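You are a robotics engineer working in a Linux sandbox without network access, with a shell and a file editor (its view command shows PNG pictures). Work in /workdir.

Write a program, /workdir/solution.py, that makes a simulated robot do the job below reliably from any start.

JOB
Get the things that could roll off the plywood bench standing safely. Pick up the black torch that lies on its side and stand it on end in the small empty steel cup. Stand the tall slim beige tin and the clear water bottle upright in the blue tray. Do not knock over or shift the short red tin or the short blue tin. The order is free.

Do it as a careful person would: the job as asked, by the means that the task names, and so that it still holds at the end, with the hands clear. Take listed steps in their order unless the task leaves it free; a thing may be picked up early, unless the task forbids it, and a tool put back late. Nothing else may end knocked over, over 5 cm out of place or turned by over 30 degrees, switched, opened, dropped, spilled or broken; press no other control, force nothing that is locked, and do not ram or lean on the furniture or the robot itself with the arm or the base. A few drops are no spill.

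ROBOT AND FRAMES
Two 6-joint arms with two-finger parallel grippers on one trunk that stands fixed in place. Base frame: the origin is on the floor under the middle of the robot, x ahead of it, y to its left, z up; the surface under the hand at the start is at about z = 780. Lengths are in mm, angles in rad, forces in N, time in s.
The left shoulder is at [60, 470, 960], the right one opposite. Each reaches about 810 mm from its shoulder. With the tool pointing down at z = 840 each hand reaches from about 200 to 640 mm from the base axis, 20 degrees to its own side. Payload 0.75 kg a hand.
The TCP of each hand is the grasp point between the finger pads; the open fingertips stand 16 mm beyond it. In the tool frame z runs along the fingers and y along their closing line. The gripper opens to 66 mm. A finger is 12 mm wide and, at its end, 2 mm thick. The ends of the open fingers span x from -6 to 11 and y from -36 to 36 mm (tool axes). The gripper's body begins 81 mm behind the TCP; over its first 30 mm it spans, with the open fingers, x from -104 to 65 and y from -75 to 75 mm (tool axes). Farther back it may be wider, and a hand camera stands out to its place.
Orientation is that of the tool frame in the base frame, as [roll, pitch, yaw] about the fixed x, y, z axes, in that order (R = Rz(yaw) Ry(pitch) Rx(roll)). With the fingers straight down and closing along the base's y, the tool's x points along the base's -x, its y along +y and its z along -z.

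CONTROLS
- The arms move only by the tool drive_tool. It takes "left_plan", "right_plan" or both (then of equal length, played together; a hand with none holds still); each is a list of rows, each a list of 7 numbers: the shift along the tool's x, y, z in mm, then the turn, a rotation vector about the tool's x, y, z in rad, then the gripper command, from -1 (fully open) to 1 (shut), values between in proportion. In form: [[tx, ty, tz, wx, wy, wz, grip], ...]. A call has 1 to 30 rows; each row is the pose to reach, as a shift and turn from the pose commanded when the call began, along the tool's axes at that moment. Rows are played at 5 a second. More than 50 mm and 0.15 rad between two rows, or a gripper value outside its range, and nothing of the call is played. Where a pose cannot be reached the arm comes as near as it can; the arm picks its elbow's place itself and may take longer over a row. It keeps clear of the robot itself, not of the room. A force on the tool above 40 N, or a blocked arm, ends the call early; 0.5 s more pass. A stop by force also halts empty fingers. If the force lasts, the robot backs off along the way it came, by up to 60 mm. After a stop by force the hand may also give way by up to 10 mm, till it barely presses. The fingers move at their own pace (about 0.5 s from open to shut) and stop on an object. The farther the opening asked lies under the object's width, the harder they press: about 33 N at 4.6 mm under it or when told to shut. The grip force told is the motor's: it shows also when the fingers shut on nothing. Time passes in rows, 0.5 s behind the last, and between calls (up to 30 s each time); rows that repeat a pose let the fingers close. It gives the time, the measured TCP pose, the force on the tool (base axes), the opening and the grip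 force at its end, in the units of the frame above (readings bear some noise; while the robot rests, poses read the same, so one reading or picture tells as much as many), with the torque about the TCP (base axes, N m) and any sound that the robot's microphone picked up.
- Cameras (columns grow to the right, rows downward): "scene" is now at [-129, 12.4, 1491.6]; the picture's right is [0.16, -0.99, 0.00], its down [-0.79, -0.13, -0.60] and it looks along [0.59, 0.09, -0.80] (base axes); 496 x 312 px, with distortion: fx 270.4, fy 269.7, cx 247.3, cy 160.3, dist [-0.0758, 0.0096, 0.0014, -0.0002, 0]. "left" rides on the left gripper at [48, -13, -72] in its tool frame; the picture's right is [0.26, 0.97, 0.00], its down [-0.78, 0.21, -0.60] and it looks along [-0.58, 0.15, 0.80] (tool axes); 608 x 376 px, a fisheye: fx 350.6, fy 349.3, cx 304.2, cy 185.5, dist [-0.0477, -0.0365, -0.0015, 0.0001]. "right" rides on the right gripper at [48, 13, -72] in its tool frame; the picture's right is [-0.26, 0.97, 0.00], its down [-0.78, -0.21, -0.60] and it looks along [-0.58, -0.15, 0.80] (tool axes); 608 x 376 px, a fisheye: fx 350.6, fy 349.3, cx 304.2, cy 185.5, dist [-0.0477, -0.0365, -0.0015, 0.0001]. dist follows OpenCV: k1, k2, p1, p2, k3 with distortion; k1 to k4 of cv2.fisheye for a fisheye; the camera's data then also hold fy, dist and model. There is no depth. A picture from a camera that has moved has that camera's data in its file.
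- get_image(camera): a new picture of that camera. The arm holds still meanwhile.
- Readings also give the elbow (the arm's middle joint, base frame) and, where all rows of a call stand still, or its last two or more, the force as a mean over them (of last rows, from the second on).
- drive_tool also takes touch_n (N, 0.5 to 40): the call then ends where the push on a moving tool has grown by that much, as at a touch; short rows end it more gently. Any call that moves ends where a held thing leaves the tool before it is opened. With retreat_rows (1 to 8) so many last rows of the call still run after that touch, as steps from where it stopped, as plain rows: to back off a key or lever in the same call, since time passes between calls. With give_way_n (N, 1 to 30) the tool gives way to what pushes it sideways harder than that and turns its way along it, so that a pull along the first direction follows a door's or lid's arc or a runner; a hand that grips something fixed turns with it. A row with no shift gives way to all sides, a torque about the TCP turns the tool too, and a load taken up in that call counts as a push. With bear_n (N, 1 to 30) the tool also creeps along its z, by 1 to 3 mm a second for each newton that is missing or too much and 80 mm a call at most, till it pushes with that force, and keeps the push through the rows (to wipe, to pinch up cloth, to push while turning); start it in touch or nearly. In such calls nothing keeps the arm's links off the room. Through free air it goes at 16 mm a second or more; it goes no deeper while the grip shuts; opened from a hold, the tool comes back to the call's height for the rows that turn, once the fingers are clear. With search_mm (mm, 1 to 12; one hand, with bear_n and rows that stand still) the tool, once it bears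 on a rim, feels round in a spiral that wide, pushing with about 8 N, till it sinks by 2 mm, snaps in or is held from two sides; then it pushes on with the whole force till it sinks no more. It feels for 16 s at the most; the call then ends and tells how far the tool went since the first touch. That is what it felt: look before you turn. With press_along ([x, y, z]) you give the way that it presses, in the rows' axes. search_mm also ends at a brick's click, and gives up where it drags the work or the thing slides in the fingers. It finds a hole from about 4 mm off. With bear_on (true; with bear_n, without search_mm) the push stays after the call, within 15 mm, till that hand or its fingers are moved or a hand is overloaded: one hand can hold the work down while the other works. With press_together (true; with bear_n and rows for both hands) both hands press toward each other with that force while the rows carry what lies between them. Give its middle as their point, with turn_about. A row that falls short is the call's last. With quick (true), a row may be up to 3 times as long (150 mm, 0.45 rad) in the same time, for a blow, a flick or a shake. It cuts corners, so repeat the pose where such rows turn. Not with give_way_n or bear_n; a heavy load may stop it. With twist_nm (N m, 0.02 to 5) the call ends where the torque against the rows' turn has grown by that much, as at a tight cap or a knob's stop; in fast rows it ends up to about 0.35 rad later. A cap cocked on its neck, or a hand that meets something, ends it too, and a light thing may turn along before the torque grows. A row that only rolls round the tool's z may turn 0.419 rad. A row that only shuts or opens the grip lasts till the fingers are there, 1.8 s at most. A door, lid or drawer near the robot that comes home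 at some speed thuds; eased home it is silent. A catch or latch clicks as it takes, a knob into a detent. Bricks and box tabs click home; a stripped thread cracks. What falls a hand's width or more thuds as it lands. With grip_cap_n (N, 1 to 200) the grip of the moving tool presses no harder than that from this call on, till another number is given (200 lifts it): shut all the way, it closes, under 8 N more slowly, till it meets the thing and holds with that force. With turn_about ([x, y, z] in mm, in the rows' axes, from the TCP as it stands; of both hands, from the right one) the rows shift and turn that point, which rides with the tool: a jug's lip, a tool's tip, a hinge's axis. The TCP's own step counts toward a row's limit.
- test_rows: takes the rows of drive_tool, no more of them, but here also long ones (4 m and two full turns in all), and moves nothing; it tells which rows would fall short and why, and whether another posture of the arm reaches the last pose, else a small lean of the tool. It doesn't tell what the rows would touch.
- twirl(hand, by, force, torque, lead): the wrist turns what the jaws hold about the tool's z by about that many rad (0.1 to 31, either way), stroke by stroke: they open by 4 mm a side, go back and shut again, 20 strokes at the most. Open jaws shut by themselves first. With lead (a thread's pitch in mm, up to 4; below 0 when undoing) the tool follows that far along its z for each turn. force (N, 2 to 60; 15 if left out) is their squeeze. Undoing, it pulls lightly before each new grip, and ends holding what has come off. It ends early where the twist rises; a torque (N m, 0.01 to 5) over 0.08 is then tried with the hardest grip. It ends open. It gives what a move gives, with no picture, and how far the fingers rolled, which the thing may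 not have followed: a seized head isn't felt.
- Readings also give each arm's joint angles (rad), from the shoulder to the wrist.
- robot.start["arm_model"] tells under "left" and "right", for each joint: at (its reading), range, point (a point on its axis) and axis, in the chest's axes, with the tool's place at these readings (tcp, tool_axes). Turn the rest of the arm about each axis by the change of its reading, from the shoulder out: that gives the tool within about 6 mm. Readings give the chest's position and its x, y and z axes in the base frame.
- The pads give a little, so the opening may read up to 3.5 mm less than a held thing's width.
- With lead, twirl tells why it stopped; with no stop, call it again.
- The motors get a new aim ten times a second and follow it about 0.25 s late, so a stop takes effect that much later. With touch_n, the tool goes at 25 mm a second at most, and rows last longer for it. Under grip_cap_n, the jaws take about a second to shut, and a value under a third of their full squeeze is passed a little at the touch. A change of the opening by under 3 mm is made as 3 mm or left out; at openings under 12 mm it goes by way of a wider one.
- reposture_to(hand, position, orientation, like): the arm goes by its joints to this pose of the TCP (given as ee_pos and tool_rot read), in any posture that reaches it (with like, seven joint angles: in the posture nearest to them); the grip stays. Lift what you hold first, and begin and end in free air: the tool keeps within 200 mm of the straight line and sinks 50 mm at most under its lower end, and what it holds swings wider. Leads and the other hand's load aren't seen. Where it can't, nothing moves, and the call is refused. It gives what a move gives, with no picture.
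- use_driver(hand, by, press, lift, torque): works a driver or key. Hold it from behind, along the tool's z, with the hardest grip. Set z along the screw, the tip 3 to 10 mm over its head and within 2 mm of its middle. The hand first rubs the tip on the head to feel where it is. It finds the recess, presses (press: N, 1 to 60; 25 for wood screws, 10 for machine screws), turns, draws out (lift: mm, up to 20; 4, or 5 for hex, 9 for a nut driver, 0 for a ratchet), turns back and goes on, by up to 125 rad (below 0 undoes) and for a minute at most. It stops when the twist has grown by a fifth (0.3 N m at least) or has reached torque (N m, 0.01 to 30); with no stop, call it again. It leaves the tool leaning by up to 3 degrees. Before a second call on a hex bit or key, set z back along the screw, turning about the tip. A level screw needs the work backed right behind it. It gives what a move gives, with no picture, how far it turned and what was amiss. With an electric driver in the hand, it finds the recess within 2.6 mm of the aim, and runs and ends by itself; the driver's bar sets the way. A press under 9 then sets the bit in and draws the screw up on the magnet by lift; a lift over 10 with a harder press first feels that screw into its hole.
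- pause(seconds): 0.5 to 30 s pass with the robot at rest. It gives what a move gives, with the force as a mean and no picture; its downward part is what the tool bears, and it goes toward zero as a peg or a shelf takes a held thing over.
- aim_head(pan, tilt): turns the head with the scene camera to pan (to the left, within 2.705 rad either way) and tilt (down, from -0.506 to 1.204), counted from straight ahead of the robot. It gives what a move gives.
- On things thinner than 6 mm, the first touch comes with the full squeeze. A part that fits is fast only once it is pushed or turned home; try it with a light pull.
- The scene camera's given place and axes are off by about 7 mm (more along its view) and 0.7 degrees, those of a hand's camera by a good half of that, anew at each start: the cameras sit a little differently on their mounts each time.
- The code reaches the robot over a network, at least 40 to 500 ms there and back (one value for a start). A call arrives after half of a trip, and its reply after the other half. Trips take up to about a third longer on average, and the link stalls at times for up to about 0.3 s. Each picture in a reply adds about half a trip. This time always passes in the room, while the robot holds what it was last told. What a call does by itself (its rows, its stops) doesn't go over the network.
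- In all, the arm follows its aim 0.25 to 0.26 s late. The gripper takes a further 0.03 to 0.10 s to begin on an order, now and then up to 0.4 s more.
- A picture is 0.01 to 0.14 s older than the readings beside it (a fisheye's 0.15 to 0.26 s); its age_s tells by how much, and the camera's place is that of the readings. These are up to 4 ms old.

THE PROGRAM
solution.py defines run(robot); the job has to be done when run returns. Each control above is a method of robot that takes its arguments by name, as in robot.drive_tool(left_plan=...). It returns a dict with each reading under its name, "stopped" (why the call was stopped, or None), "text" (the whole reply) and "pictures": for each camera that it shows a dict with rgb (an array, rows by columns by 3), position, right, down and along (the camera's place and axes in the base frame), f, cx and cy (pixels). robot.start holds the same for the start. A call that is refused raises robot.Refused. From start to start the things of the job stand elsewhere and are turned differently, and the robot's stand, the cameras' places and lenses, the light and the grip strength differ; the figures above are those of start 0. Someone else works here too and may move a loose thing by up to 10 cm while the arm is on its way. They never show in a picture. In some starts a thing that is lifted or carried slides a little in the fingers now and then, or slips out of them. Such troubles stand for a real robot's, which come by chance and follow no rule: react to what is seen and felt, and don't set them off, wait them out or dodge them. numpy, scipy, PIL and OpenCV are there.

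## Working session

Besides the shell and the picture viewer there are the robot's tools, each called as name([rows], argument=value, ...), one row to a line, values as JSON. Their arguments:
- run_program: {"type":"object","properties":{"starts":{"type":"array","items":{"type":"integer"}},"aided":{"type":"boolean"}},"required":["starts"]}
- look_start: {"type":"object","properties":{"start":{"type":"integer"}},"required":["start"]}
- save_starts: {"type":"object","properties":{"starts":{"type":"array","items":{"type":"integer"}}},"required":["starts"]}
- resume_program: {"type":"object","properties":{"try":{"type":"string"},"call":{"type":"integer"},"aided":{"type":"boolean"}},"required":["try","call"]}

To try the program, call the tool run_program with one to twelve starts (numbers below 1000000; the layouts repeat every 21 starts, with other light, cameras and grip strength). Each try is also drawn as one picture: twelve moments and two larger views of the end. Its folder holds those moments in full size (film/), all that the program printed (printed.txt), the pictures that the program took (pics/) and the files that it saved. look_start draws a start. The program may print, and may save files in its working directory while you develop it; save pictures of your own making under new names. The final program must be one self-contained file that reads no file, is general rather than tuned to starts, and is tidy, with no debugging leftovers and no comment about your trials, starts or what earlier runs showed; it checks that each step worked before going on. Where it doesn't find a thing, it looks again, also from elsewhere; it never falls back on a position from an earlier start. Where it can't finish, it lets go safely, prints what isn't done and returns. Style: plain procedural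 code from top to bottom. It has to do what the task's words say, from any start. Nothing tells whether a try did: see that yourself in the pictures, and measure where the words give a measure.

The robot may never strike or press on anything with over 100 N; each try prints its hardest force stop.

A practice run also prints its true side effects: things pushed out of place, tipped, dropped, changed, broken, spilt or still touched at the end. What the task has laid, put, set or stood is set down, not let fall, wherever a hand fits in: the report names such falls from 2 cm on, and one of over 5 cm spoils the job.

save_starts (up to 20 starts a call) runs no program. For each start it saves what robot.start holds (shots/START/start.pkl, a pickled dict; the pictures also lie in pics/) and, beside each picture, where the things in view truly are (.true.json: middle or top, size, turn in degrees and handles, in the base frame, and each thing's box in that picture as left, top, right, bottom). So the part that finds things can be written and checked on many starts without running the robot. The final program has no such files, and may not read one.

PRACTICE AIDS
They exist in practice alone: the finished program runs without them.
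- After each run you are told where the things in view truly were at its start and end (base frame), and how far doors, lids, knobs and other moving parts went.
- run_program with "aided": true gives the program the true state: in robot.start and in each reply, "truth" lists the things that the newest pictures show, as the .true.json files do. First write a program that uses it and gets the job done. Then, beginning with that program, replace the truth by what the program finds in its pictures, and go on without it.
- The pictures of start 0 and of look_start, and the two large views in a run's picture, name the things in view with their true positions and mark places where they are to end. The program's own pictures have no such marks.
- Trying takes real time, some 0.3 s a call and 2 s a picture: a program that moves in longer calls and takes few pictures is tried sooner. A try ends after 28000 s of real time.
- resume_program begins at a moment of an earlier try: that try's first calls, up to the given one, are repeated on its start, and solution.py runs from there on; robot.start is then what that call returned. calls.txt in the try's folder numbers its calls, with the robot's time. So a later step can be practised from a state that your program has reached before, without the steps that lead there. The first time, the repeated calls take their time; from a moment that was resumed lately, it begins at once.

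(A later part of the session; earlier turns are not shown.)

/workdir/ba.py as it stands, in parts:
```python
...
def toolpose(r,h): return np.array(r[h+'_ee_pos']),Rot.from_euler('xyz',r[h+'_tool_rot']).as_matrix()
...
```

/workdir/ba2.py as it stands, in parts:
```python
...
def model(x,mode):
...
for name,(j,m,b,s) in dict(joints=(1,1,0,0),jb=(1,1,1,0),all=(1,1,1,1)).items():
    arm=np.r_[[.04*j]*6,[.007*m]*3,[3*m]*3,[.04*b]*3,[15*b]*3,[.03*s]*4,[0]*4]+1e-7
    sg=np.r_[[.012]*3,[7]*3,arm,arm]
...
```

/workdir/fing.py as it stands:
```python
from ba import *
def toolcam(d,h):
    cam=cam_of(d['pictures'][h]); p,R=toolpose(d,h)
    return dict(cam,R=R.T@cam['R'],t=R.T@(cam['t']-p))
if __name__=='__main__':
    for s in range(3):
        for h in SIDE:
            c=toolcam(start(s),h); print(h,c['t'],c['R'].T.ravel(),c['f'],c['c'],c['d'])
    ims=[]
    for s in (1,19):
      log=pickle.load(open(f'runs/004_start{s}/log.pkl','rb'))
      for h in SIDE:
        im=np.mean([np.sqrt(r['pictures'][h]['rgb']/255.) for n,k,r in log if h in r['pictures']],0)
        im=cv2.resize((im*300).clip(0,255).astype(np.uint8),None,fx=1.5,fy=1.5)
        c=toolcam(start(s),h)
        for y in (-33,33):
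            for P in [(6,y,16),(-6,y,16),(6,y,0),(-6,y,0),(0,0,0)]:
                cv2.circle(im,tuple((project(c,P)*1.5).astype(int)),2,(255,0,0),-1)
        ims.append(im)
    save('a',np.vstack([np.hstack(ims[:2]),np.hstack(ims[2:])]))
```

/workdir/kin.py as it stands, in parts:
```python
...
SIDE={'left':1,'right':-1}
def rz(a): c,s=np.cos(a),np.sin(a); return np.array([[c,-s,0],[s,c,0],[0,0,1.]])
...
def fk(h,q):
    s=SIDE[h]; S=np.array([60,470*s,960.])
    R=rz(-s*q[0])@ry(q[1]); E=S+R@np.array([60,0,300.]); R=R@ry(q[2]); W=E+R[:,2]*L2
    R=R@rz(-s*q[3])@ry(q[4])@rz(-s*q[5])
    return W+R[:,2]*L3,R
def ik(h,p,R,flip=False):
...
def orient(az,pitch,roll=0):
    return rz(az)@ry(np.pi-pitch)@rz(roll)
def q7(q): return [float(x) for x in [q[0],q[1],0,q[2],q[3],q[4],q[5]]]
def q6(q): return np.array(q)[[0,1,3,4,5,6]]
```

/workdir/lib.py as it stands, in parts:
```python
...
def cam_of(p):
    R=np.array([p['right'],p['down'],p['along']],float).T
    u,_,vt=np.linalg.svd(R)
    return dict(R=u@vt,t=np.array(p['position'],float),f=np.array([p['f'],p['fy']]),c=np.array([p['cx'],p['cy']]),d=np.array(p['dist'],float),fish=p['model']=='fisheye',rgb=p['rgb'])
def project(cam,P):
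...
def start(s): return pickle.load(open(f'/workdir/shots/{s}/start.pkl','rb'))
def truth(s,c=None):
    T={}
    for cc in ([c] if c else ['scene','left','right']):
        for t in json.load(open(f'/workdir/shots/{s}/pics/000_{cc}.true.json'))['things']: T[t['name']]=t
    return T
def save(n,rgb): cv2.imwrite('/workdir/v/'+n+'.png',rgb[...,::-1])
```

View /workdir/v/a.png

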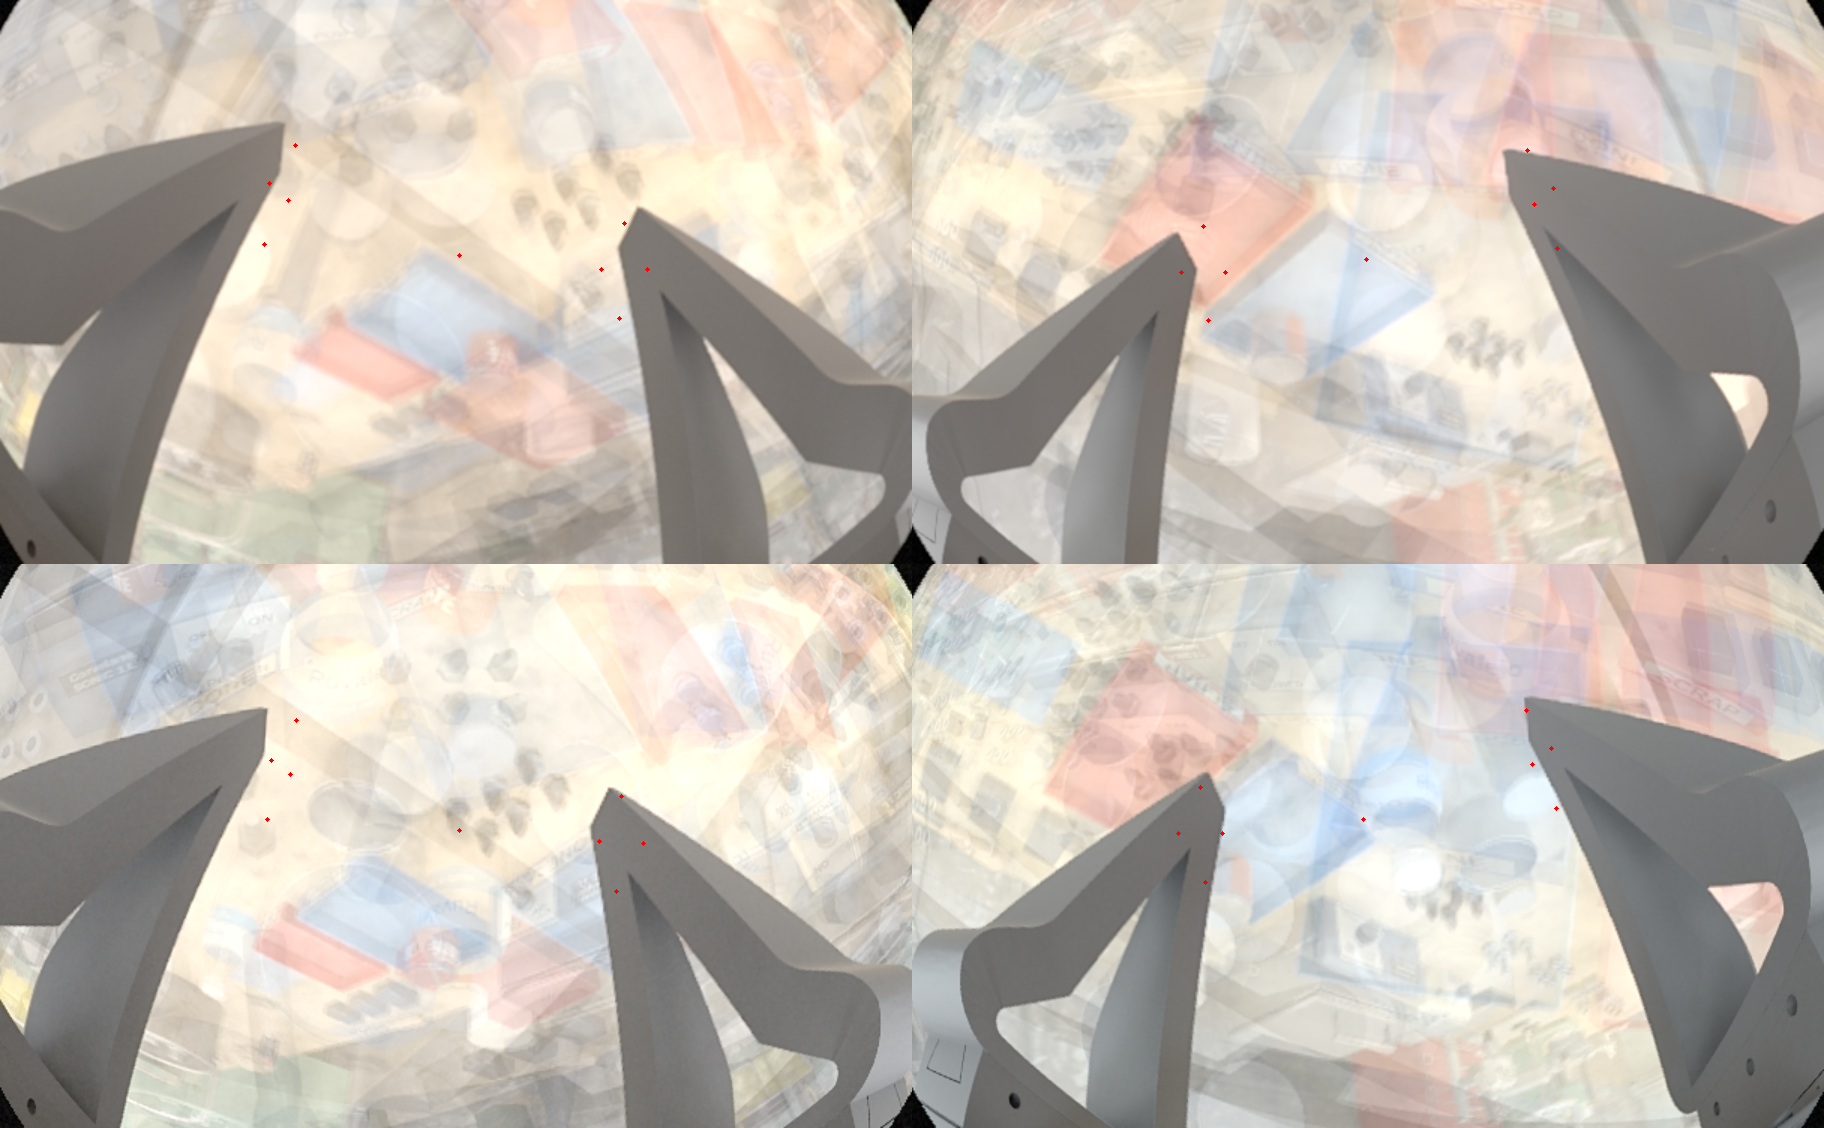

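```bash
cd /workdir; cat >> ba2.py <<'E'
    if name=='jb': pickle.dump((x,[dict(c,R=R,t=t) for c,R,t in zip([scene]+[o[1] for o in out],*model(x,0))],[dict(c,R=R,t=t) for c,R,t in zip([scene]+[o[1] for o in out],Rf,tf)],['scene']+[o[0] for o in out]),open(sys.argv[1]+'/fit.pkl','wb'))
E
sed -i 's/dict(joints=.*).items/dict(jb=(1,1,1,0)).items/; s/\[.04\*j\]\*6/np.array([.012,.01,.01,.05,.05,.05])*j/; s/\[.04\*b\]\*3/[.004*b]*3/;s/\[3\*m\]/[5*m]/' ba2.py
for d in runs/003_start0 runs/004_*; do python3 ba2.py $d | sed 's/sag.*//'; done
cat > fing2.py <<'E'
from fing import *
import glob
from scipy.ndimage import map_coordinates
from scipy.optimize import minimize
D=[]
for d in sorted(glob.glob('runs/00[34]*')):
    s=int(d.split('start')[1]); x=pickle.load(open(d+'/fit.pkl','rb'))[0]; log=pickle.load(open(d+'/log.pkl','rb'))
    for h,y in (('left',x[6:32]),('right',x[32:58])):
        im=np.mean([np.log(r['pictures'][h]['rgb'].mean(-1)+10) for n,k,r in log if h in r['pictures']],0)
        c=toolcam(start(s),h); c['t']=np.array([48,-13*SIDE[h],-72.5])+y[9:12]; c['R']=Rot.from_rotvec(y[6:9]).as_matrix()@c['R']
        D.append((c,im))
def outline(m):
    P=np.array([[m[0],m[1],-15],m[2:5],[m[5],m[6],m[4]],[m[7],m[8],-25]]); u=np.linspace(.1,.9,12)[:,None]
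    a=np.vstack([P[i]+(P[i+1]-P[i])*u for i in range(3)]); t=np.repeat(np.diff(P,axis=0),12,0)*.01
    return a,t
def offs(c,im,m,dt,reach):
    a,t=outline(m); c=dict(c,t=c['t']+dt); o=[]
    for s in (1,-1):
        f=np.array([1,s,1]); p=project(c,a*f); d=project(c,(a+t)*f)-p; n=np.c_[d[:,1],-d[:,0]]*-s; n/=np.linalg.norm(n,axis=1)[:,None]
        k=np.arange(-reach,reach+.1,.25); q=p[:,None]+n[:,None]*k[:,None]
        v=map_coordinates(cv2.GaussianBlur(im,(0,0),1),[q[...,1],q[...,0]],order=3,mode='nearest'); g=np.gradient(v,axis=1)
        o.append((p+n*k[g.argmax(1)][:,None],n))
    return o
m=np.array([14,52,6,35,16,-6,33,-6,33.]); dts=np.zeros((len(D),3))
for reach in (14,10,6,4,3):
    O=[offs(c,im,m,dt,reach) for (c,im),dt in zip(D,dts)]
    def f(x):
        a,_=outline(x[:9]); r=[]
        for (c,im),dt,o in zip(D,x[9:].reshape(-1,3),O):
            for s,(p,n) in zip((1,-1),o): r.append(((project(dict(c,t=c['t']+dt),a*[1,s,1])-p)*n).sum(1))
        return np.r_[np.concatenate(r),x[9:]/1.5]
    x=least_squares(f,np.r_[m,dts.ravel()],loss='soft_l1').x; m=x[:9]; dts=x[9:].reshape(-1,3); print(m,np.median(abs(f(x))))
print(dts.T); print(np.array([c['t']+dt for (c,im),dt in zip(D,dts)]).T)
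E
python3 fing2.py
```

```text
jb 0.594 scene [-0.02  0.45 -0.33] [  3.26   0.45 -10.65]
  q [-0.53  0.08  0.14  1.15 -3.11  1.19] mount [ 0.19  0.11 -0.13] [ 6.84  2.26 -6.59] base [-0.67  0.2   0.04] [-13.71  -1.    -0.73] 
  q [-0.39  0.45  0.33  1.16 -0.58 -0.32] mount [-0.19 -0.27  0.38] [ 0.02  2.41 -1.91] base [ 0.5  -0.18 -0.03] [-1.25 -1.09  0.92] 
jb 0.826 scene [-0.59  0.75  0.36] [ 1.6  -0.35 -6.78]
  q [-0.87  0.21  0.53  3.46 -0.83 -0.38] mount [-0.4  -0.1   0.68] [-5.    1.57  6.03] base [-0.21 -0.35  0.08] [-3.07  3.49  2.89] 
  q [-0.48 -0.27 -0.44  1.55  0.03  3.98] mount [ 0.06  0.38 -1.15] [ 0.98  5.04 -0.28] base [ 0.19  0.61 -0.12] [-4.26 -1.88 -1.74] 
jb 0.647 scene [ 0.25 -0.01  0.57] [-0.86 -1.26 -2.54]
  q [ 0.69 -0.33  0.48 -2.16  0.65  2.24] mount [ 0.2  -0.41  0.26] [0.05 0.58 5.74] base [ 0.08  0.21 -0.06] [2.42 1.15 2.45] 
  q [ 0.18  0.3   0.19 -1.13  0.8  -2.6 ] mount [0.3  0.27 0.16] [10.26 -0.74 -9.19] base [-0.07 -0.46 -0.  ] [ 1.52  4.64 -1.08] 
jb 0.692 scene [ 0.   -0.01 -0.13] [-1.01  0.79  3.6 ]
  q [ 0.5   0.51 -0.12 -2.6  -2.57 -2.22] mount [-0.36  0.11  0.28] [ 4.69  3.14 -0.22] base [ 0.19 -0.25 -0.05] [-9.19 -2.56  2.2 ] 
  q [ 0.19  0.62 -0.09  0.54  3.46  1.48] mount [-0.04 -0.12 -0.36] [-3.57  2.43  3.09] base [ 0.3  -0.44  0.03] [13.81 -1.06 -0.48] 
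jb 0.628 scene [ 0.43 -0.13  0.41] [-3.7  -0.36  8.62]
  q [-0.25 -0.13 -0.19  0.15 -0.76  1.97] mount [-0.37  0.32 -0.31] [0.2  3.94 2.98] base [-0.1   0.33  0.04] [3.18 3.08 0.45] 
  q [-0.73  0.47 -0.19  3.13  1.5  -0.35] mount [ 0.04 -0.34  0.05] [ 1.39  0.73 -5.89] base [ 0.24 -0.31 -0.1 ] [13.82 -1.42 -1.41] 
jb 0.721 scene [-0.2   0.06 -0.24] [ 0.97  0.45 -4.  ]
  q [ 0.02  0.41  0.2   0.49 -0.56  6.28] mount [-0.26 -0.03 -0.21] [-0.75  2.36 -2.25] base [-0.1  -0.35 -0.03] [-5.87 -1.49  1.37] 
  q [ 0.56  0.77  0.75 -2.86  1.08  3.29] mount [-0.78  0.13  0.09] [-5.71  2.78 -3.05] base [-0.14 -1.02  0.04] [ 1.4  -0.59 -0.29] 
jb 0.735 scene [-0.12 -0.4  -0.73] [-0.13 -1.13  5.06]
  q [ 0.74 -0.27  0.05 -0.24 -1.54 -1.73] mount [-0.57 -0.1   0.19] [ 3.65 -0.78  6.56] base [ 0.13  0.3  -0.06] [2.85 1.35 1.93] 
  q [ 1.04 -0.13  0.09 -5.35 -0.45 -0.66] mount [ 0.33 -0.03  0.49] [0.15 0.59 3.85] base [-0.49 -0.    0.15] [-2.25  3.84 -1.83] 
[ 12.    55.41   6.81  34.21  18.94  -5.94  35.26 -16.31  37.74] 0.4849792082536859
[ 12.09  54.27   6.67  34.4   19.68  -4.3   34.5  -20.56  39.15] 0.3354659305370872
[ 12.12  54.25   6.69  34.48  19.56  -4.11  34.43 -20.61  39.11] 0.3245431444101552
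[ 12.13  54.23   6.7   34.47  19.54  -4.09  34.43 -20.66  39.13] 0.28052810739739525
[ 12.16  54.11   6.73  34.45  19.48  -4.05  34.4  -20.58  39.09] 0.27124603048726514
[[-0.03 -0.26 -0.04  0.25  0.09 -1.46  0.05  0.35 -0.1  -0.09  0.07  0.29  0.61 -0.08]
 [-0.66  0.05 -0.69 -0.19 -0.82 -0.91 -0.8  -0.24 -0.83 -0.48 -0.75  0.03 -0.85 -0.54]
 [ 0.88 -0.42 -0.91  0.85 -1.26  2.6  -0.61 -0.63 -0.06  0.37 -0.27  0.38 -1.34  1.52]]
[[ 54.81  47.76  42.96  49.23  48.14  56.8   52.74  44.78  48.11  49.3   47.31  42.58  52.26  48.06]
 [-11.39  15.46 -12.12  17.86 -13.24  11.35 -10.67  15.19  -9.89  13.25 -11.4   15.81 -14.63  13.04]
 [-78.21 -74.83 -67.38 -71.93 -68.02 -79.1  -73.33 -70.04 -69.57 -78.01 -75.02 -75.17 -67.28 -67.13]]
```

```bash
cd /workdir
cat > prof.py <<'E'
from ba import *
def rect(cam,b,a,L,W=45,s=3):
    u=cam['t']-(b+a*L/2); u-=a*(u@a); u/=np.linalg.norm(u); v=np.cross(a,u)
    H,V=np.meshgrid(np.arange(L+20,-20,-1/s),np.arange(-W,W,1/s),indexing='ij')
    uv=project(cam,b+H[...,None]*a+V[...,None]*v).astype(np.float32)
    im=cv2.remap(cam['rgb'],uv[...,0],uv[...,1],cv2.INTER_CUBIC)
    for h in range(0,L+20,10): cv2.line(im,(0,int((L+20-h)*s)),(8+10*(h%50==0),int((L+20-h)*s)),(255,0,0),1)
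    for w in range(-40,41,10): cv2.line(im,(int((w+W)*s),0),(int((w+W)*s),10),(255,0,0),1)
    return im
def get(s,i): return pickle.load(open(f'runs/{s}/fit.pkl','rb'))[2][i]
if __name__=='__main__':
  ims=[]
  for run,name,n in [('004_start1','torch',2),('004_start4','torch',1),('004_start18','water bottle',2),('004_start8','water bottle',2)]:
    cams=pickle.load(open(f'runs/{run}/fit.pkl','rb'))[2][1:]; t=truth(int(run.split('start')[1]))[name]; c=np.array(t['centre'])
    if name=='torch': a=-rz(np.radians(t['yaw']))[:,0]; b=c-a*83.5
    else: a=np.array([0,0,1.]); b=np.r_[c[:2],780]
    def q(k):
        v=c-k['t']; d=np.linalg.norm(v); uv=project(k,[b,b+a*200]); px=project(k,c).astype(int)
        if (uv<0).any() or (uv>[608,376]).any() or v@k['R'][:,2]<0: return 0
        return np.linalg.norm(np.cross(v/d,a))**2/d*(abs(px[0]-300)<110 or px[1]<110)
    for k in sorted(cams,key=q)[::-1][:n]: ims.append(rect(k,b,a,206))
  save('a',np.hstack(ims))
E
python3 prof.py
```

```text
(no output)
```

View /workdir/v/a.png

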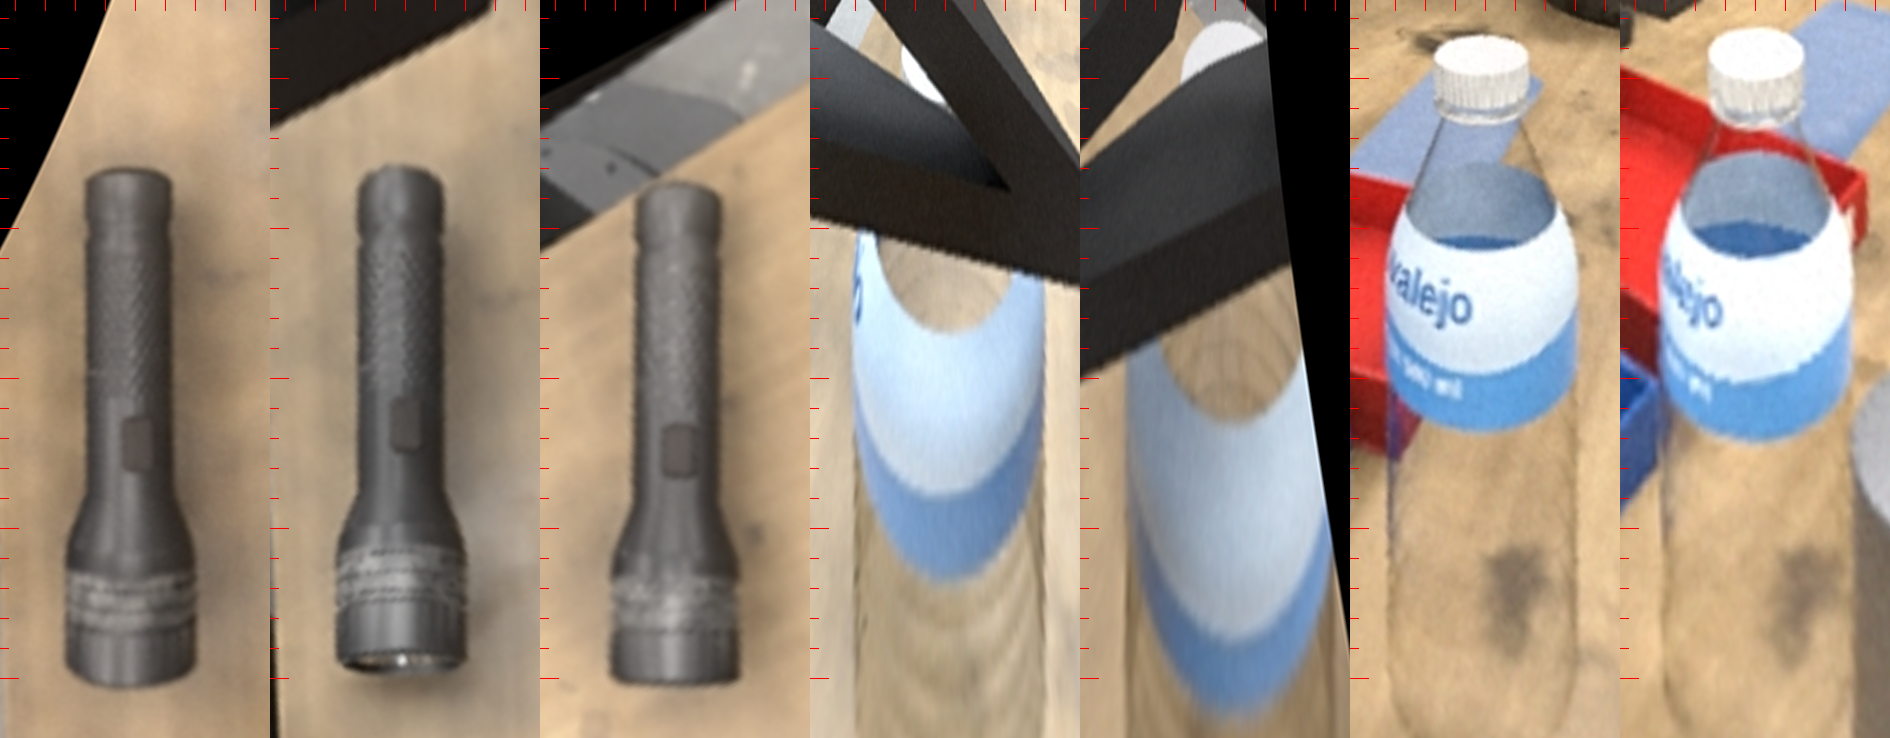

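```bash
cd /workdir; cat > fric.py <<'E'
from ba import *
import glob
for d in sorted(glob.glob('runs/00[34]*')):
    s=int(d.split('start')[1]); log=pickle.load(open(d+'/log.pkl','rb')); prev=start(s)
    for h in SIDE:
        prev=start(s); rows=[]
        for n,k,r in log:
            if n=='reposture_to' and k['hand']==h: rows.append(np.r_[q6(k['like']),q6(r[h+'_joint angles']),q6(prev[h+'_joint angles'])])
            if 'left_ee_pos' in r: prev=r
        A=np.array(rows); c,q,p=A[:,:6],A[:,6:12],A[:,12:]; e=np.degrees(q-c); sg=np.sign(q-p); ok=abs(q-p)>0.03
        reach=(306*np.sin(q[:,1]+.2)+200*np.sin(q[:,1]+q[:,2]))/400
        out=''
        for j in range(6):
            g=[0*reach+1,reach,np.sin(q[:,1]+q[:,2]),0*reach+1,0*reach+1,0*reach+1][j]
            M=np.c_[g,-sg[:,j]][ok[:,j]]; w=np.linalg.lstsq(M,e[ok[:,j],j],rcond=None)[0]
            out+=' | %5.2f %4.2f (%4.2f)'%(*w,np.std(M@w-e[ok[:,j],j]))
        print(s,h[0],out)
        if s==8 and h=='left': print(np.c_[np.degrees(q[:,1:3]),np.degrees(q-p)[:,1:3],e[:,1:3],reach])
E
python3 fric.py
```

```text
0 l  |  0.02 0.16 (0.08) |  1.56 1.15 (0.14) |  0.29 0.59 (0.13) | -1.15 -1.03 (0.00) |  0.08 0.38 (0.24) |  0.21 -0.03 (0.75)
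0 r  |  0.00 0.20 (0.05) |  1.67 1.13 (0.19) |  0.22 0.49 (0.24) |  1.60 -1.89 (0.00) |  0.14 0.25 (0.29) | -0.36 -0.02 (1.15)
1 l  |  0.04 0.21 (0.10) |  1.66 0.97 (0.18) |  0.28 0.50 (0.10) | -0.08 0.34 (0.24) |  0.07 0.18 (0.21) |  0.11 0.24 (0.23)
1 r  |  0.12 0.23 (0.13) |  1.46 0.92 (0.24) |  0.34 0.57 (0.12) | -0.07 0.20 (0.22) | -0.02 0.30 (0.10) |  0.21 0.22 (0.22)
11 l  |  0.09 0.21 (0.08) |  1.48 1.19 (0.25) |  0.29 0.63 (0.28) |  0.08 0.26 (0.25) |  0.16 0.32 (0.20) | -0.11 0.33 (0.12)
11 r  | -0.10 0.17 (0.10) |  1.53 1.05 (0.21) |  0.36 0.65 (0.14) |  0.21 0.18 (0.20) |  0.04 0.30 (0.15) | -0.17 0.37 (0.16)
18 l  |  0.02 0.21 (0.06) |  1.48 0.98 (0.07) |  0.31 0.44 (0.09) |  0.09 0.20 (0.20) |  0.07 0.21 (0.12) | -0.02 0.26 (0.21)
18 r  |  0.03 0.19 (0.14) |  1.62 0.96 (0.24) |  0.39 0.63 (0.23) |  0.08 0.23 (0.31) |  0.01 0.41 (0.16) |  0.05 0.19 (0.28)
19 l  |  0.00 0.21 (0.10) |  1.48 1.01 (0.16) |  0.30 0.56 (0.11) | -0.04 0.25 (0.15) |  0.09 0.28 (0.08) | -0.05 0.24 (0.14)
19 r  |  0.02 0.21 (0.13) |  1.63 0.76 (0.21) |  0.35 0.55 (0.12) |  0.09 0.27 (0.27) |  0.05 0.23 (0.20) |  0.04 0.23 (0.23)
4 l  |  0.04 0.23 (0.11) |  1.54 1.03 (0.16) |  0.36 0.50 (0.16) | -0.15 0.26 (0.11) | -0.05 0.31 (0.20) |  0.13 0.37 (0.15)
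4 r  |  0.01 0.23 (0.06) |  1.65 0.97 (0.27) |  0.41 0.56 (0.20) | -0.08 0.35 (0.21) |  0.02 0.32 (0.15) |  0.20 0.24 (0.32)
8 l  |  0.04 0.16 (0.06) |  1.52 1.12 (0.21) |  0.28 0.58 (0.10) | -0.04 0.20 (0.17) |  0.11 0.33 (0.15) | -0.05 0.09 (0.30)
[[-18.62  98.2  -32.43  21.72   1.54  -0.13   0.4 ]
 [ 23.61  54.37  42.8  -44.23   0.13   0.88   0.93]
 [ 14.9   77.52  -9.11  23.61   2.74  -0.49   0.84]
 [-15.41 106.   -30.19  28.48   1.83  -0.29   0.45]
 [ 10.2   97.57  25.73  -8.54   0.1    0.86   0.76]
 [ 10.08  97.29  -0.34  -0.23   1.75   0.78   0.76]
 [-15.41 106.   -25.5    8.82   1.83  -0.29   0.45]
 [-18.79  99.18  -3.38  -6.82   1.37   0.84   0.4 ]]
8 r  | -0.01 0.15 (0.11) |  1.53 0.94 (0.19) |  0.37 0.58 (0.10) | -0.00 0.16 (0.33) |  0.06 0.24 (0.08) |  0.15 0.08 (0.34)
```

```bash
cd /workdir
cat > solution.py <<E
$(cat kin.py)
import pickle,time
def run(robot):
    log=[]
    def do(name,**k):
        try: r=getattr(robot,name)(**k)
        except robot.Refused as e:
            print('refused',name,k,e); return None
        log.append((name,k,r)); return r
    def go(h,p,R):
        qs=[ik(h,np.array(p,float),R,f) for f in (0,1)]
        q=min(qs,key=lambda q:abs(q[3]))
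        do('reposture_to',hand=h,position=list(p),orientation=Rot.from_matrix(R).as_euler('xyz').tolist(),like=q7(q))
    do('aim_head',pan=0.0,tilt=0.92)
    go('right',[380,-250,1180],orient(1.57,1.0,0))
    for roll in (0,1.57,-1.57):
        go('left',[360,130,1090],orient(0,0,roll))
        do('pause',seconds=.5); do('get_image',camera='right'); do('get_image',camera='scene')
    pickle.dump(log,open('log.pkl','wb'))
E
```

```text
(no output)
```

run_program(starts=[0])

```text
start 0: the program ran to its end; ended at 13 s after 14 calls; force stops 0; side effects: none; picture: runs/005_start0/film.png
truly, at the start (base frame, mm): torch middle [340.0, 217.0, 802.0], turned -57.0 degrees; counting cup middle [480.0, 100.0, 815.0], turned -180.0 degrees; flux tin middle [405.0, -13.0, 865.0], turned 133.0 degrees; blue tray middle [640.0, -70.0, 797.0], turned -90.0 degrees; water bottle middle [383.0, -263.0, 881.0], turned 79.0 degrees; paste tin middle [710.0, -70.0, 818.0], turned -180.0 degrees; lid middle [383.0, -263.0, 980.0], turned 79.0 degrees; tips tin middle [480.0, 250.0, 805.0], turned -180.0 degrees; greasy nozzle middle [547.0, 202.0, 800.0], turned -66.0 degrees; greasy nozzle middle [543.0, 251.0, 800.0], turned -58.0 degrees; red tray middle [610.0, -250.0, 797.0], turned -90.0 degrees; greasy nozzle middle [588.0, 151.0, 800.0], turned -2.0 degrees; greasy nozzle middle [588.0, 197.0, 800.0], turned 119.0 degrees
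truly, at the end (base frame, mm): torch middle [340.0, 217.0, 802.0], turned -57.0 degrees; counting cup middle [480.0, 100.0, 815.0], turned -180.0 degrees; flux tin middle [405.0, -13.0, 865.0], turned 133.0 degrees; blue tray middle [640.0, -70.0, 797.0], turned -90.0 degrees; water bottle middle [383.0, -263.0, 881.0], turned 79.0 degrees; paste tin middle [710.0, -70.0, 818.0], turned -180.0 degrees; lid middle [383.0, -263.0, 980.0], turned 79.0 degrees; tips tin middle [480.0, 250.0, 805.0], turned -180.0 degrees; greasy nozzle middle [544.0, 149.0, 800.0], turned -164.0 degrees; greasy nozzle middle [547.0, 202.0, 800.0], turned -66.0 degrees; greasy nozzle middle [543.0, 251.0, 800.0], turned -58.0 degrees; greasy nozzle middle [588.0, 151.0, 800.0], turned -2.0 degrees; greasy nozzle middle [588.0, 197.0, 800.0], turned 119.0 degrees; greasy nozzle middle [587.0, 249.0, 800.0], turned 70.0 degrees; ultrasonic cleaner power switch middle [659.0, 135.0, 830.0], turned to 0.0 degrees (shut 0.0, open 90.0); red tray middle [610.0, -250.0, 797.0], turned -90.0 degrees
truly, parts that move: ultrasonic cleaner power switch turns from 0 (shut) to 90 (open) degrees: 0 at the start, 0 to 0 on the way, 0 at the end
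```

```bash
cd /workdir; cat > hand.py <<'E'
from ba import *
log=pickle.load(open('runs/005_start0/log.pkl','rb')); x=pickle.load(open('runs/003_start0/fit.pkl','rb'))[0]
def tp(h,r):
    y=x[6:32] if h=='left' else x[32:58]; p,R=fk(h,q6(r[h+'_joint angles'])+y[:6]); S=np.array([60,470*SIDE[h],912.]); Rb=Rot.from_rotvec(y[12:15]).as_matrix()
    return S+Rb@(p-S)+y[15:18],Rb@R,y
ims=[]
for n,k,r in log:
    if 'left_ee_pos' in r: last=r
    if 'right' in r['pictures']:
        cam=cam_of(r['pictures']['right']); p0,R0=toolpose(last,'right'); p,R,y=tp('right',last)
        cam['t']=p+R@(R0.T@(cam['t']-p0)+y[9:12]); cam['R']=R@Rot.from_rotvec(y[6:9]).as_matrix()@R0.T@cam['R']
        p,R,y=tp('left',last); ax=0 if len(ims)==0 else 1
        Z,U=np.meshgrid(np.arange(-260,40,.5),np.arange(-140,140,.5),indexing='ij')
        uv=project(cam,p+Z[...,None]*R[:,2]+U[...,None]*R[:,ax]).astype(np.float32)
        im=cv2.remap((np.sqrt(cam['rgb']/255)*255).astype(np.uint8),uv[...,0],uv[...,1],cv2.INTER_CUBIC)
        for z in range(-250,40,50):
            for u in range(-100,140,50): cv2.circle(im,((u+140)*2,(z+260)*2),2,(255,0,0) if (u,z)!=(0,0) else (0,255,0),-1)
        ims.append(im)
save('a',np.hstack(ims))
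E
python3 hand.py
```

```text
(no output)
```

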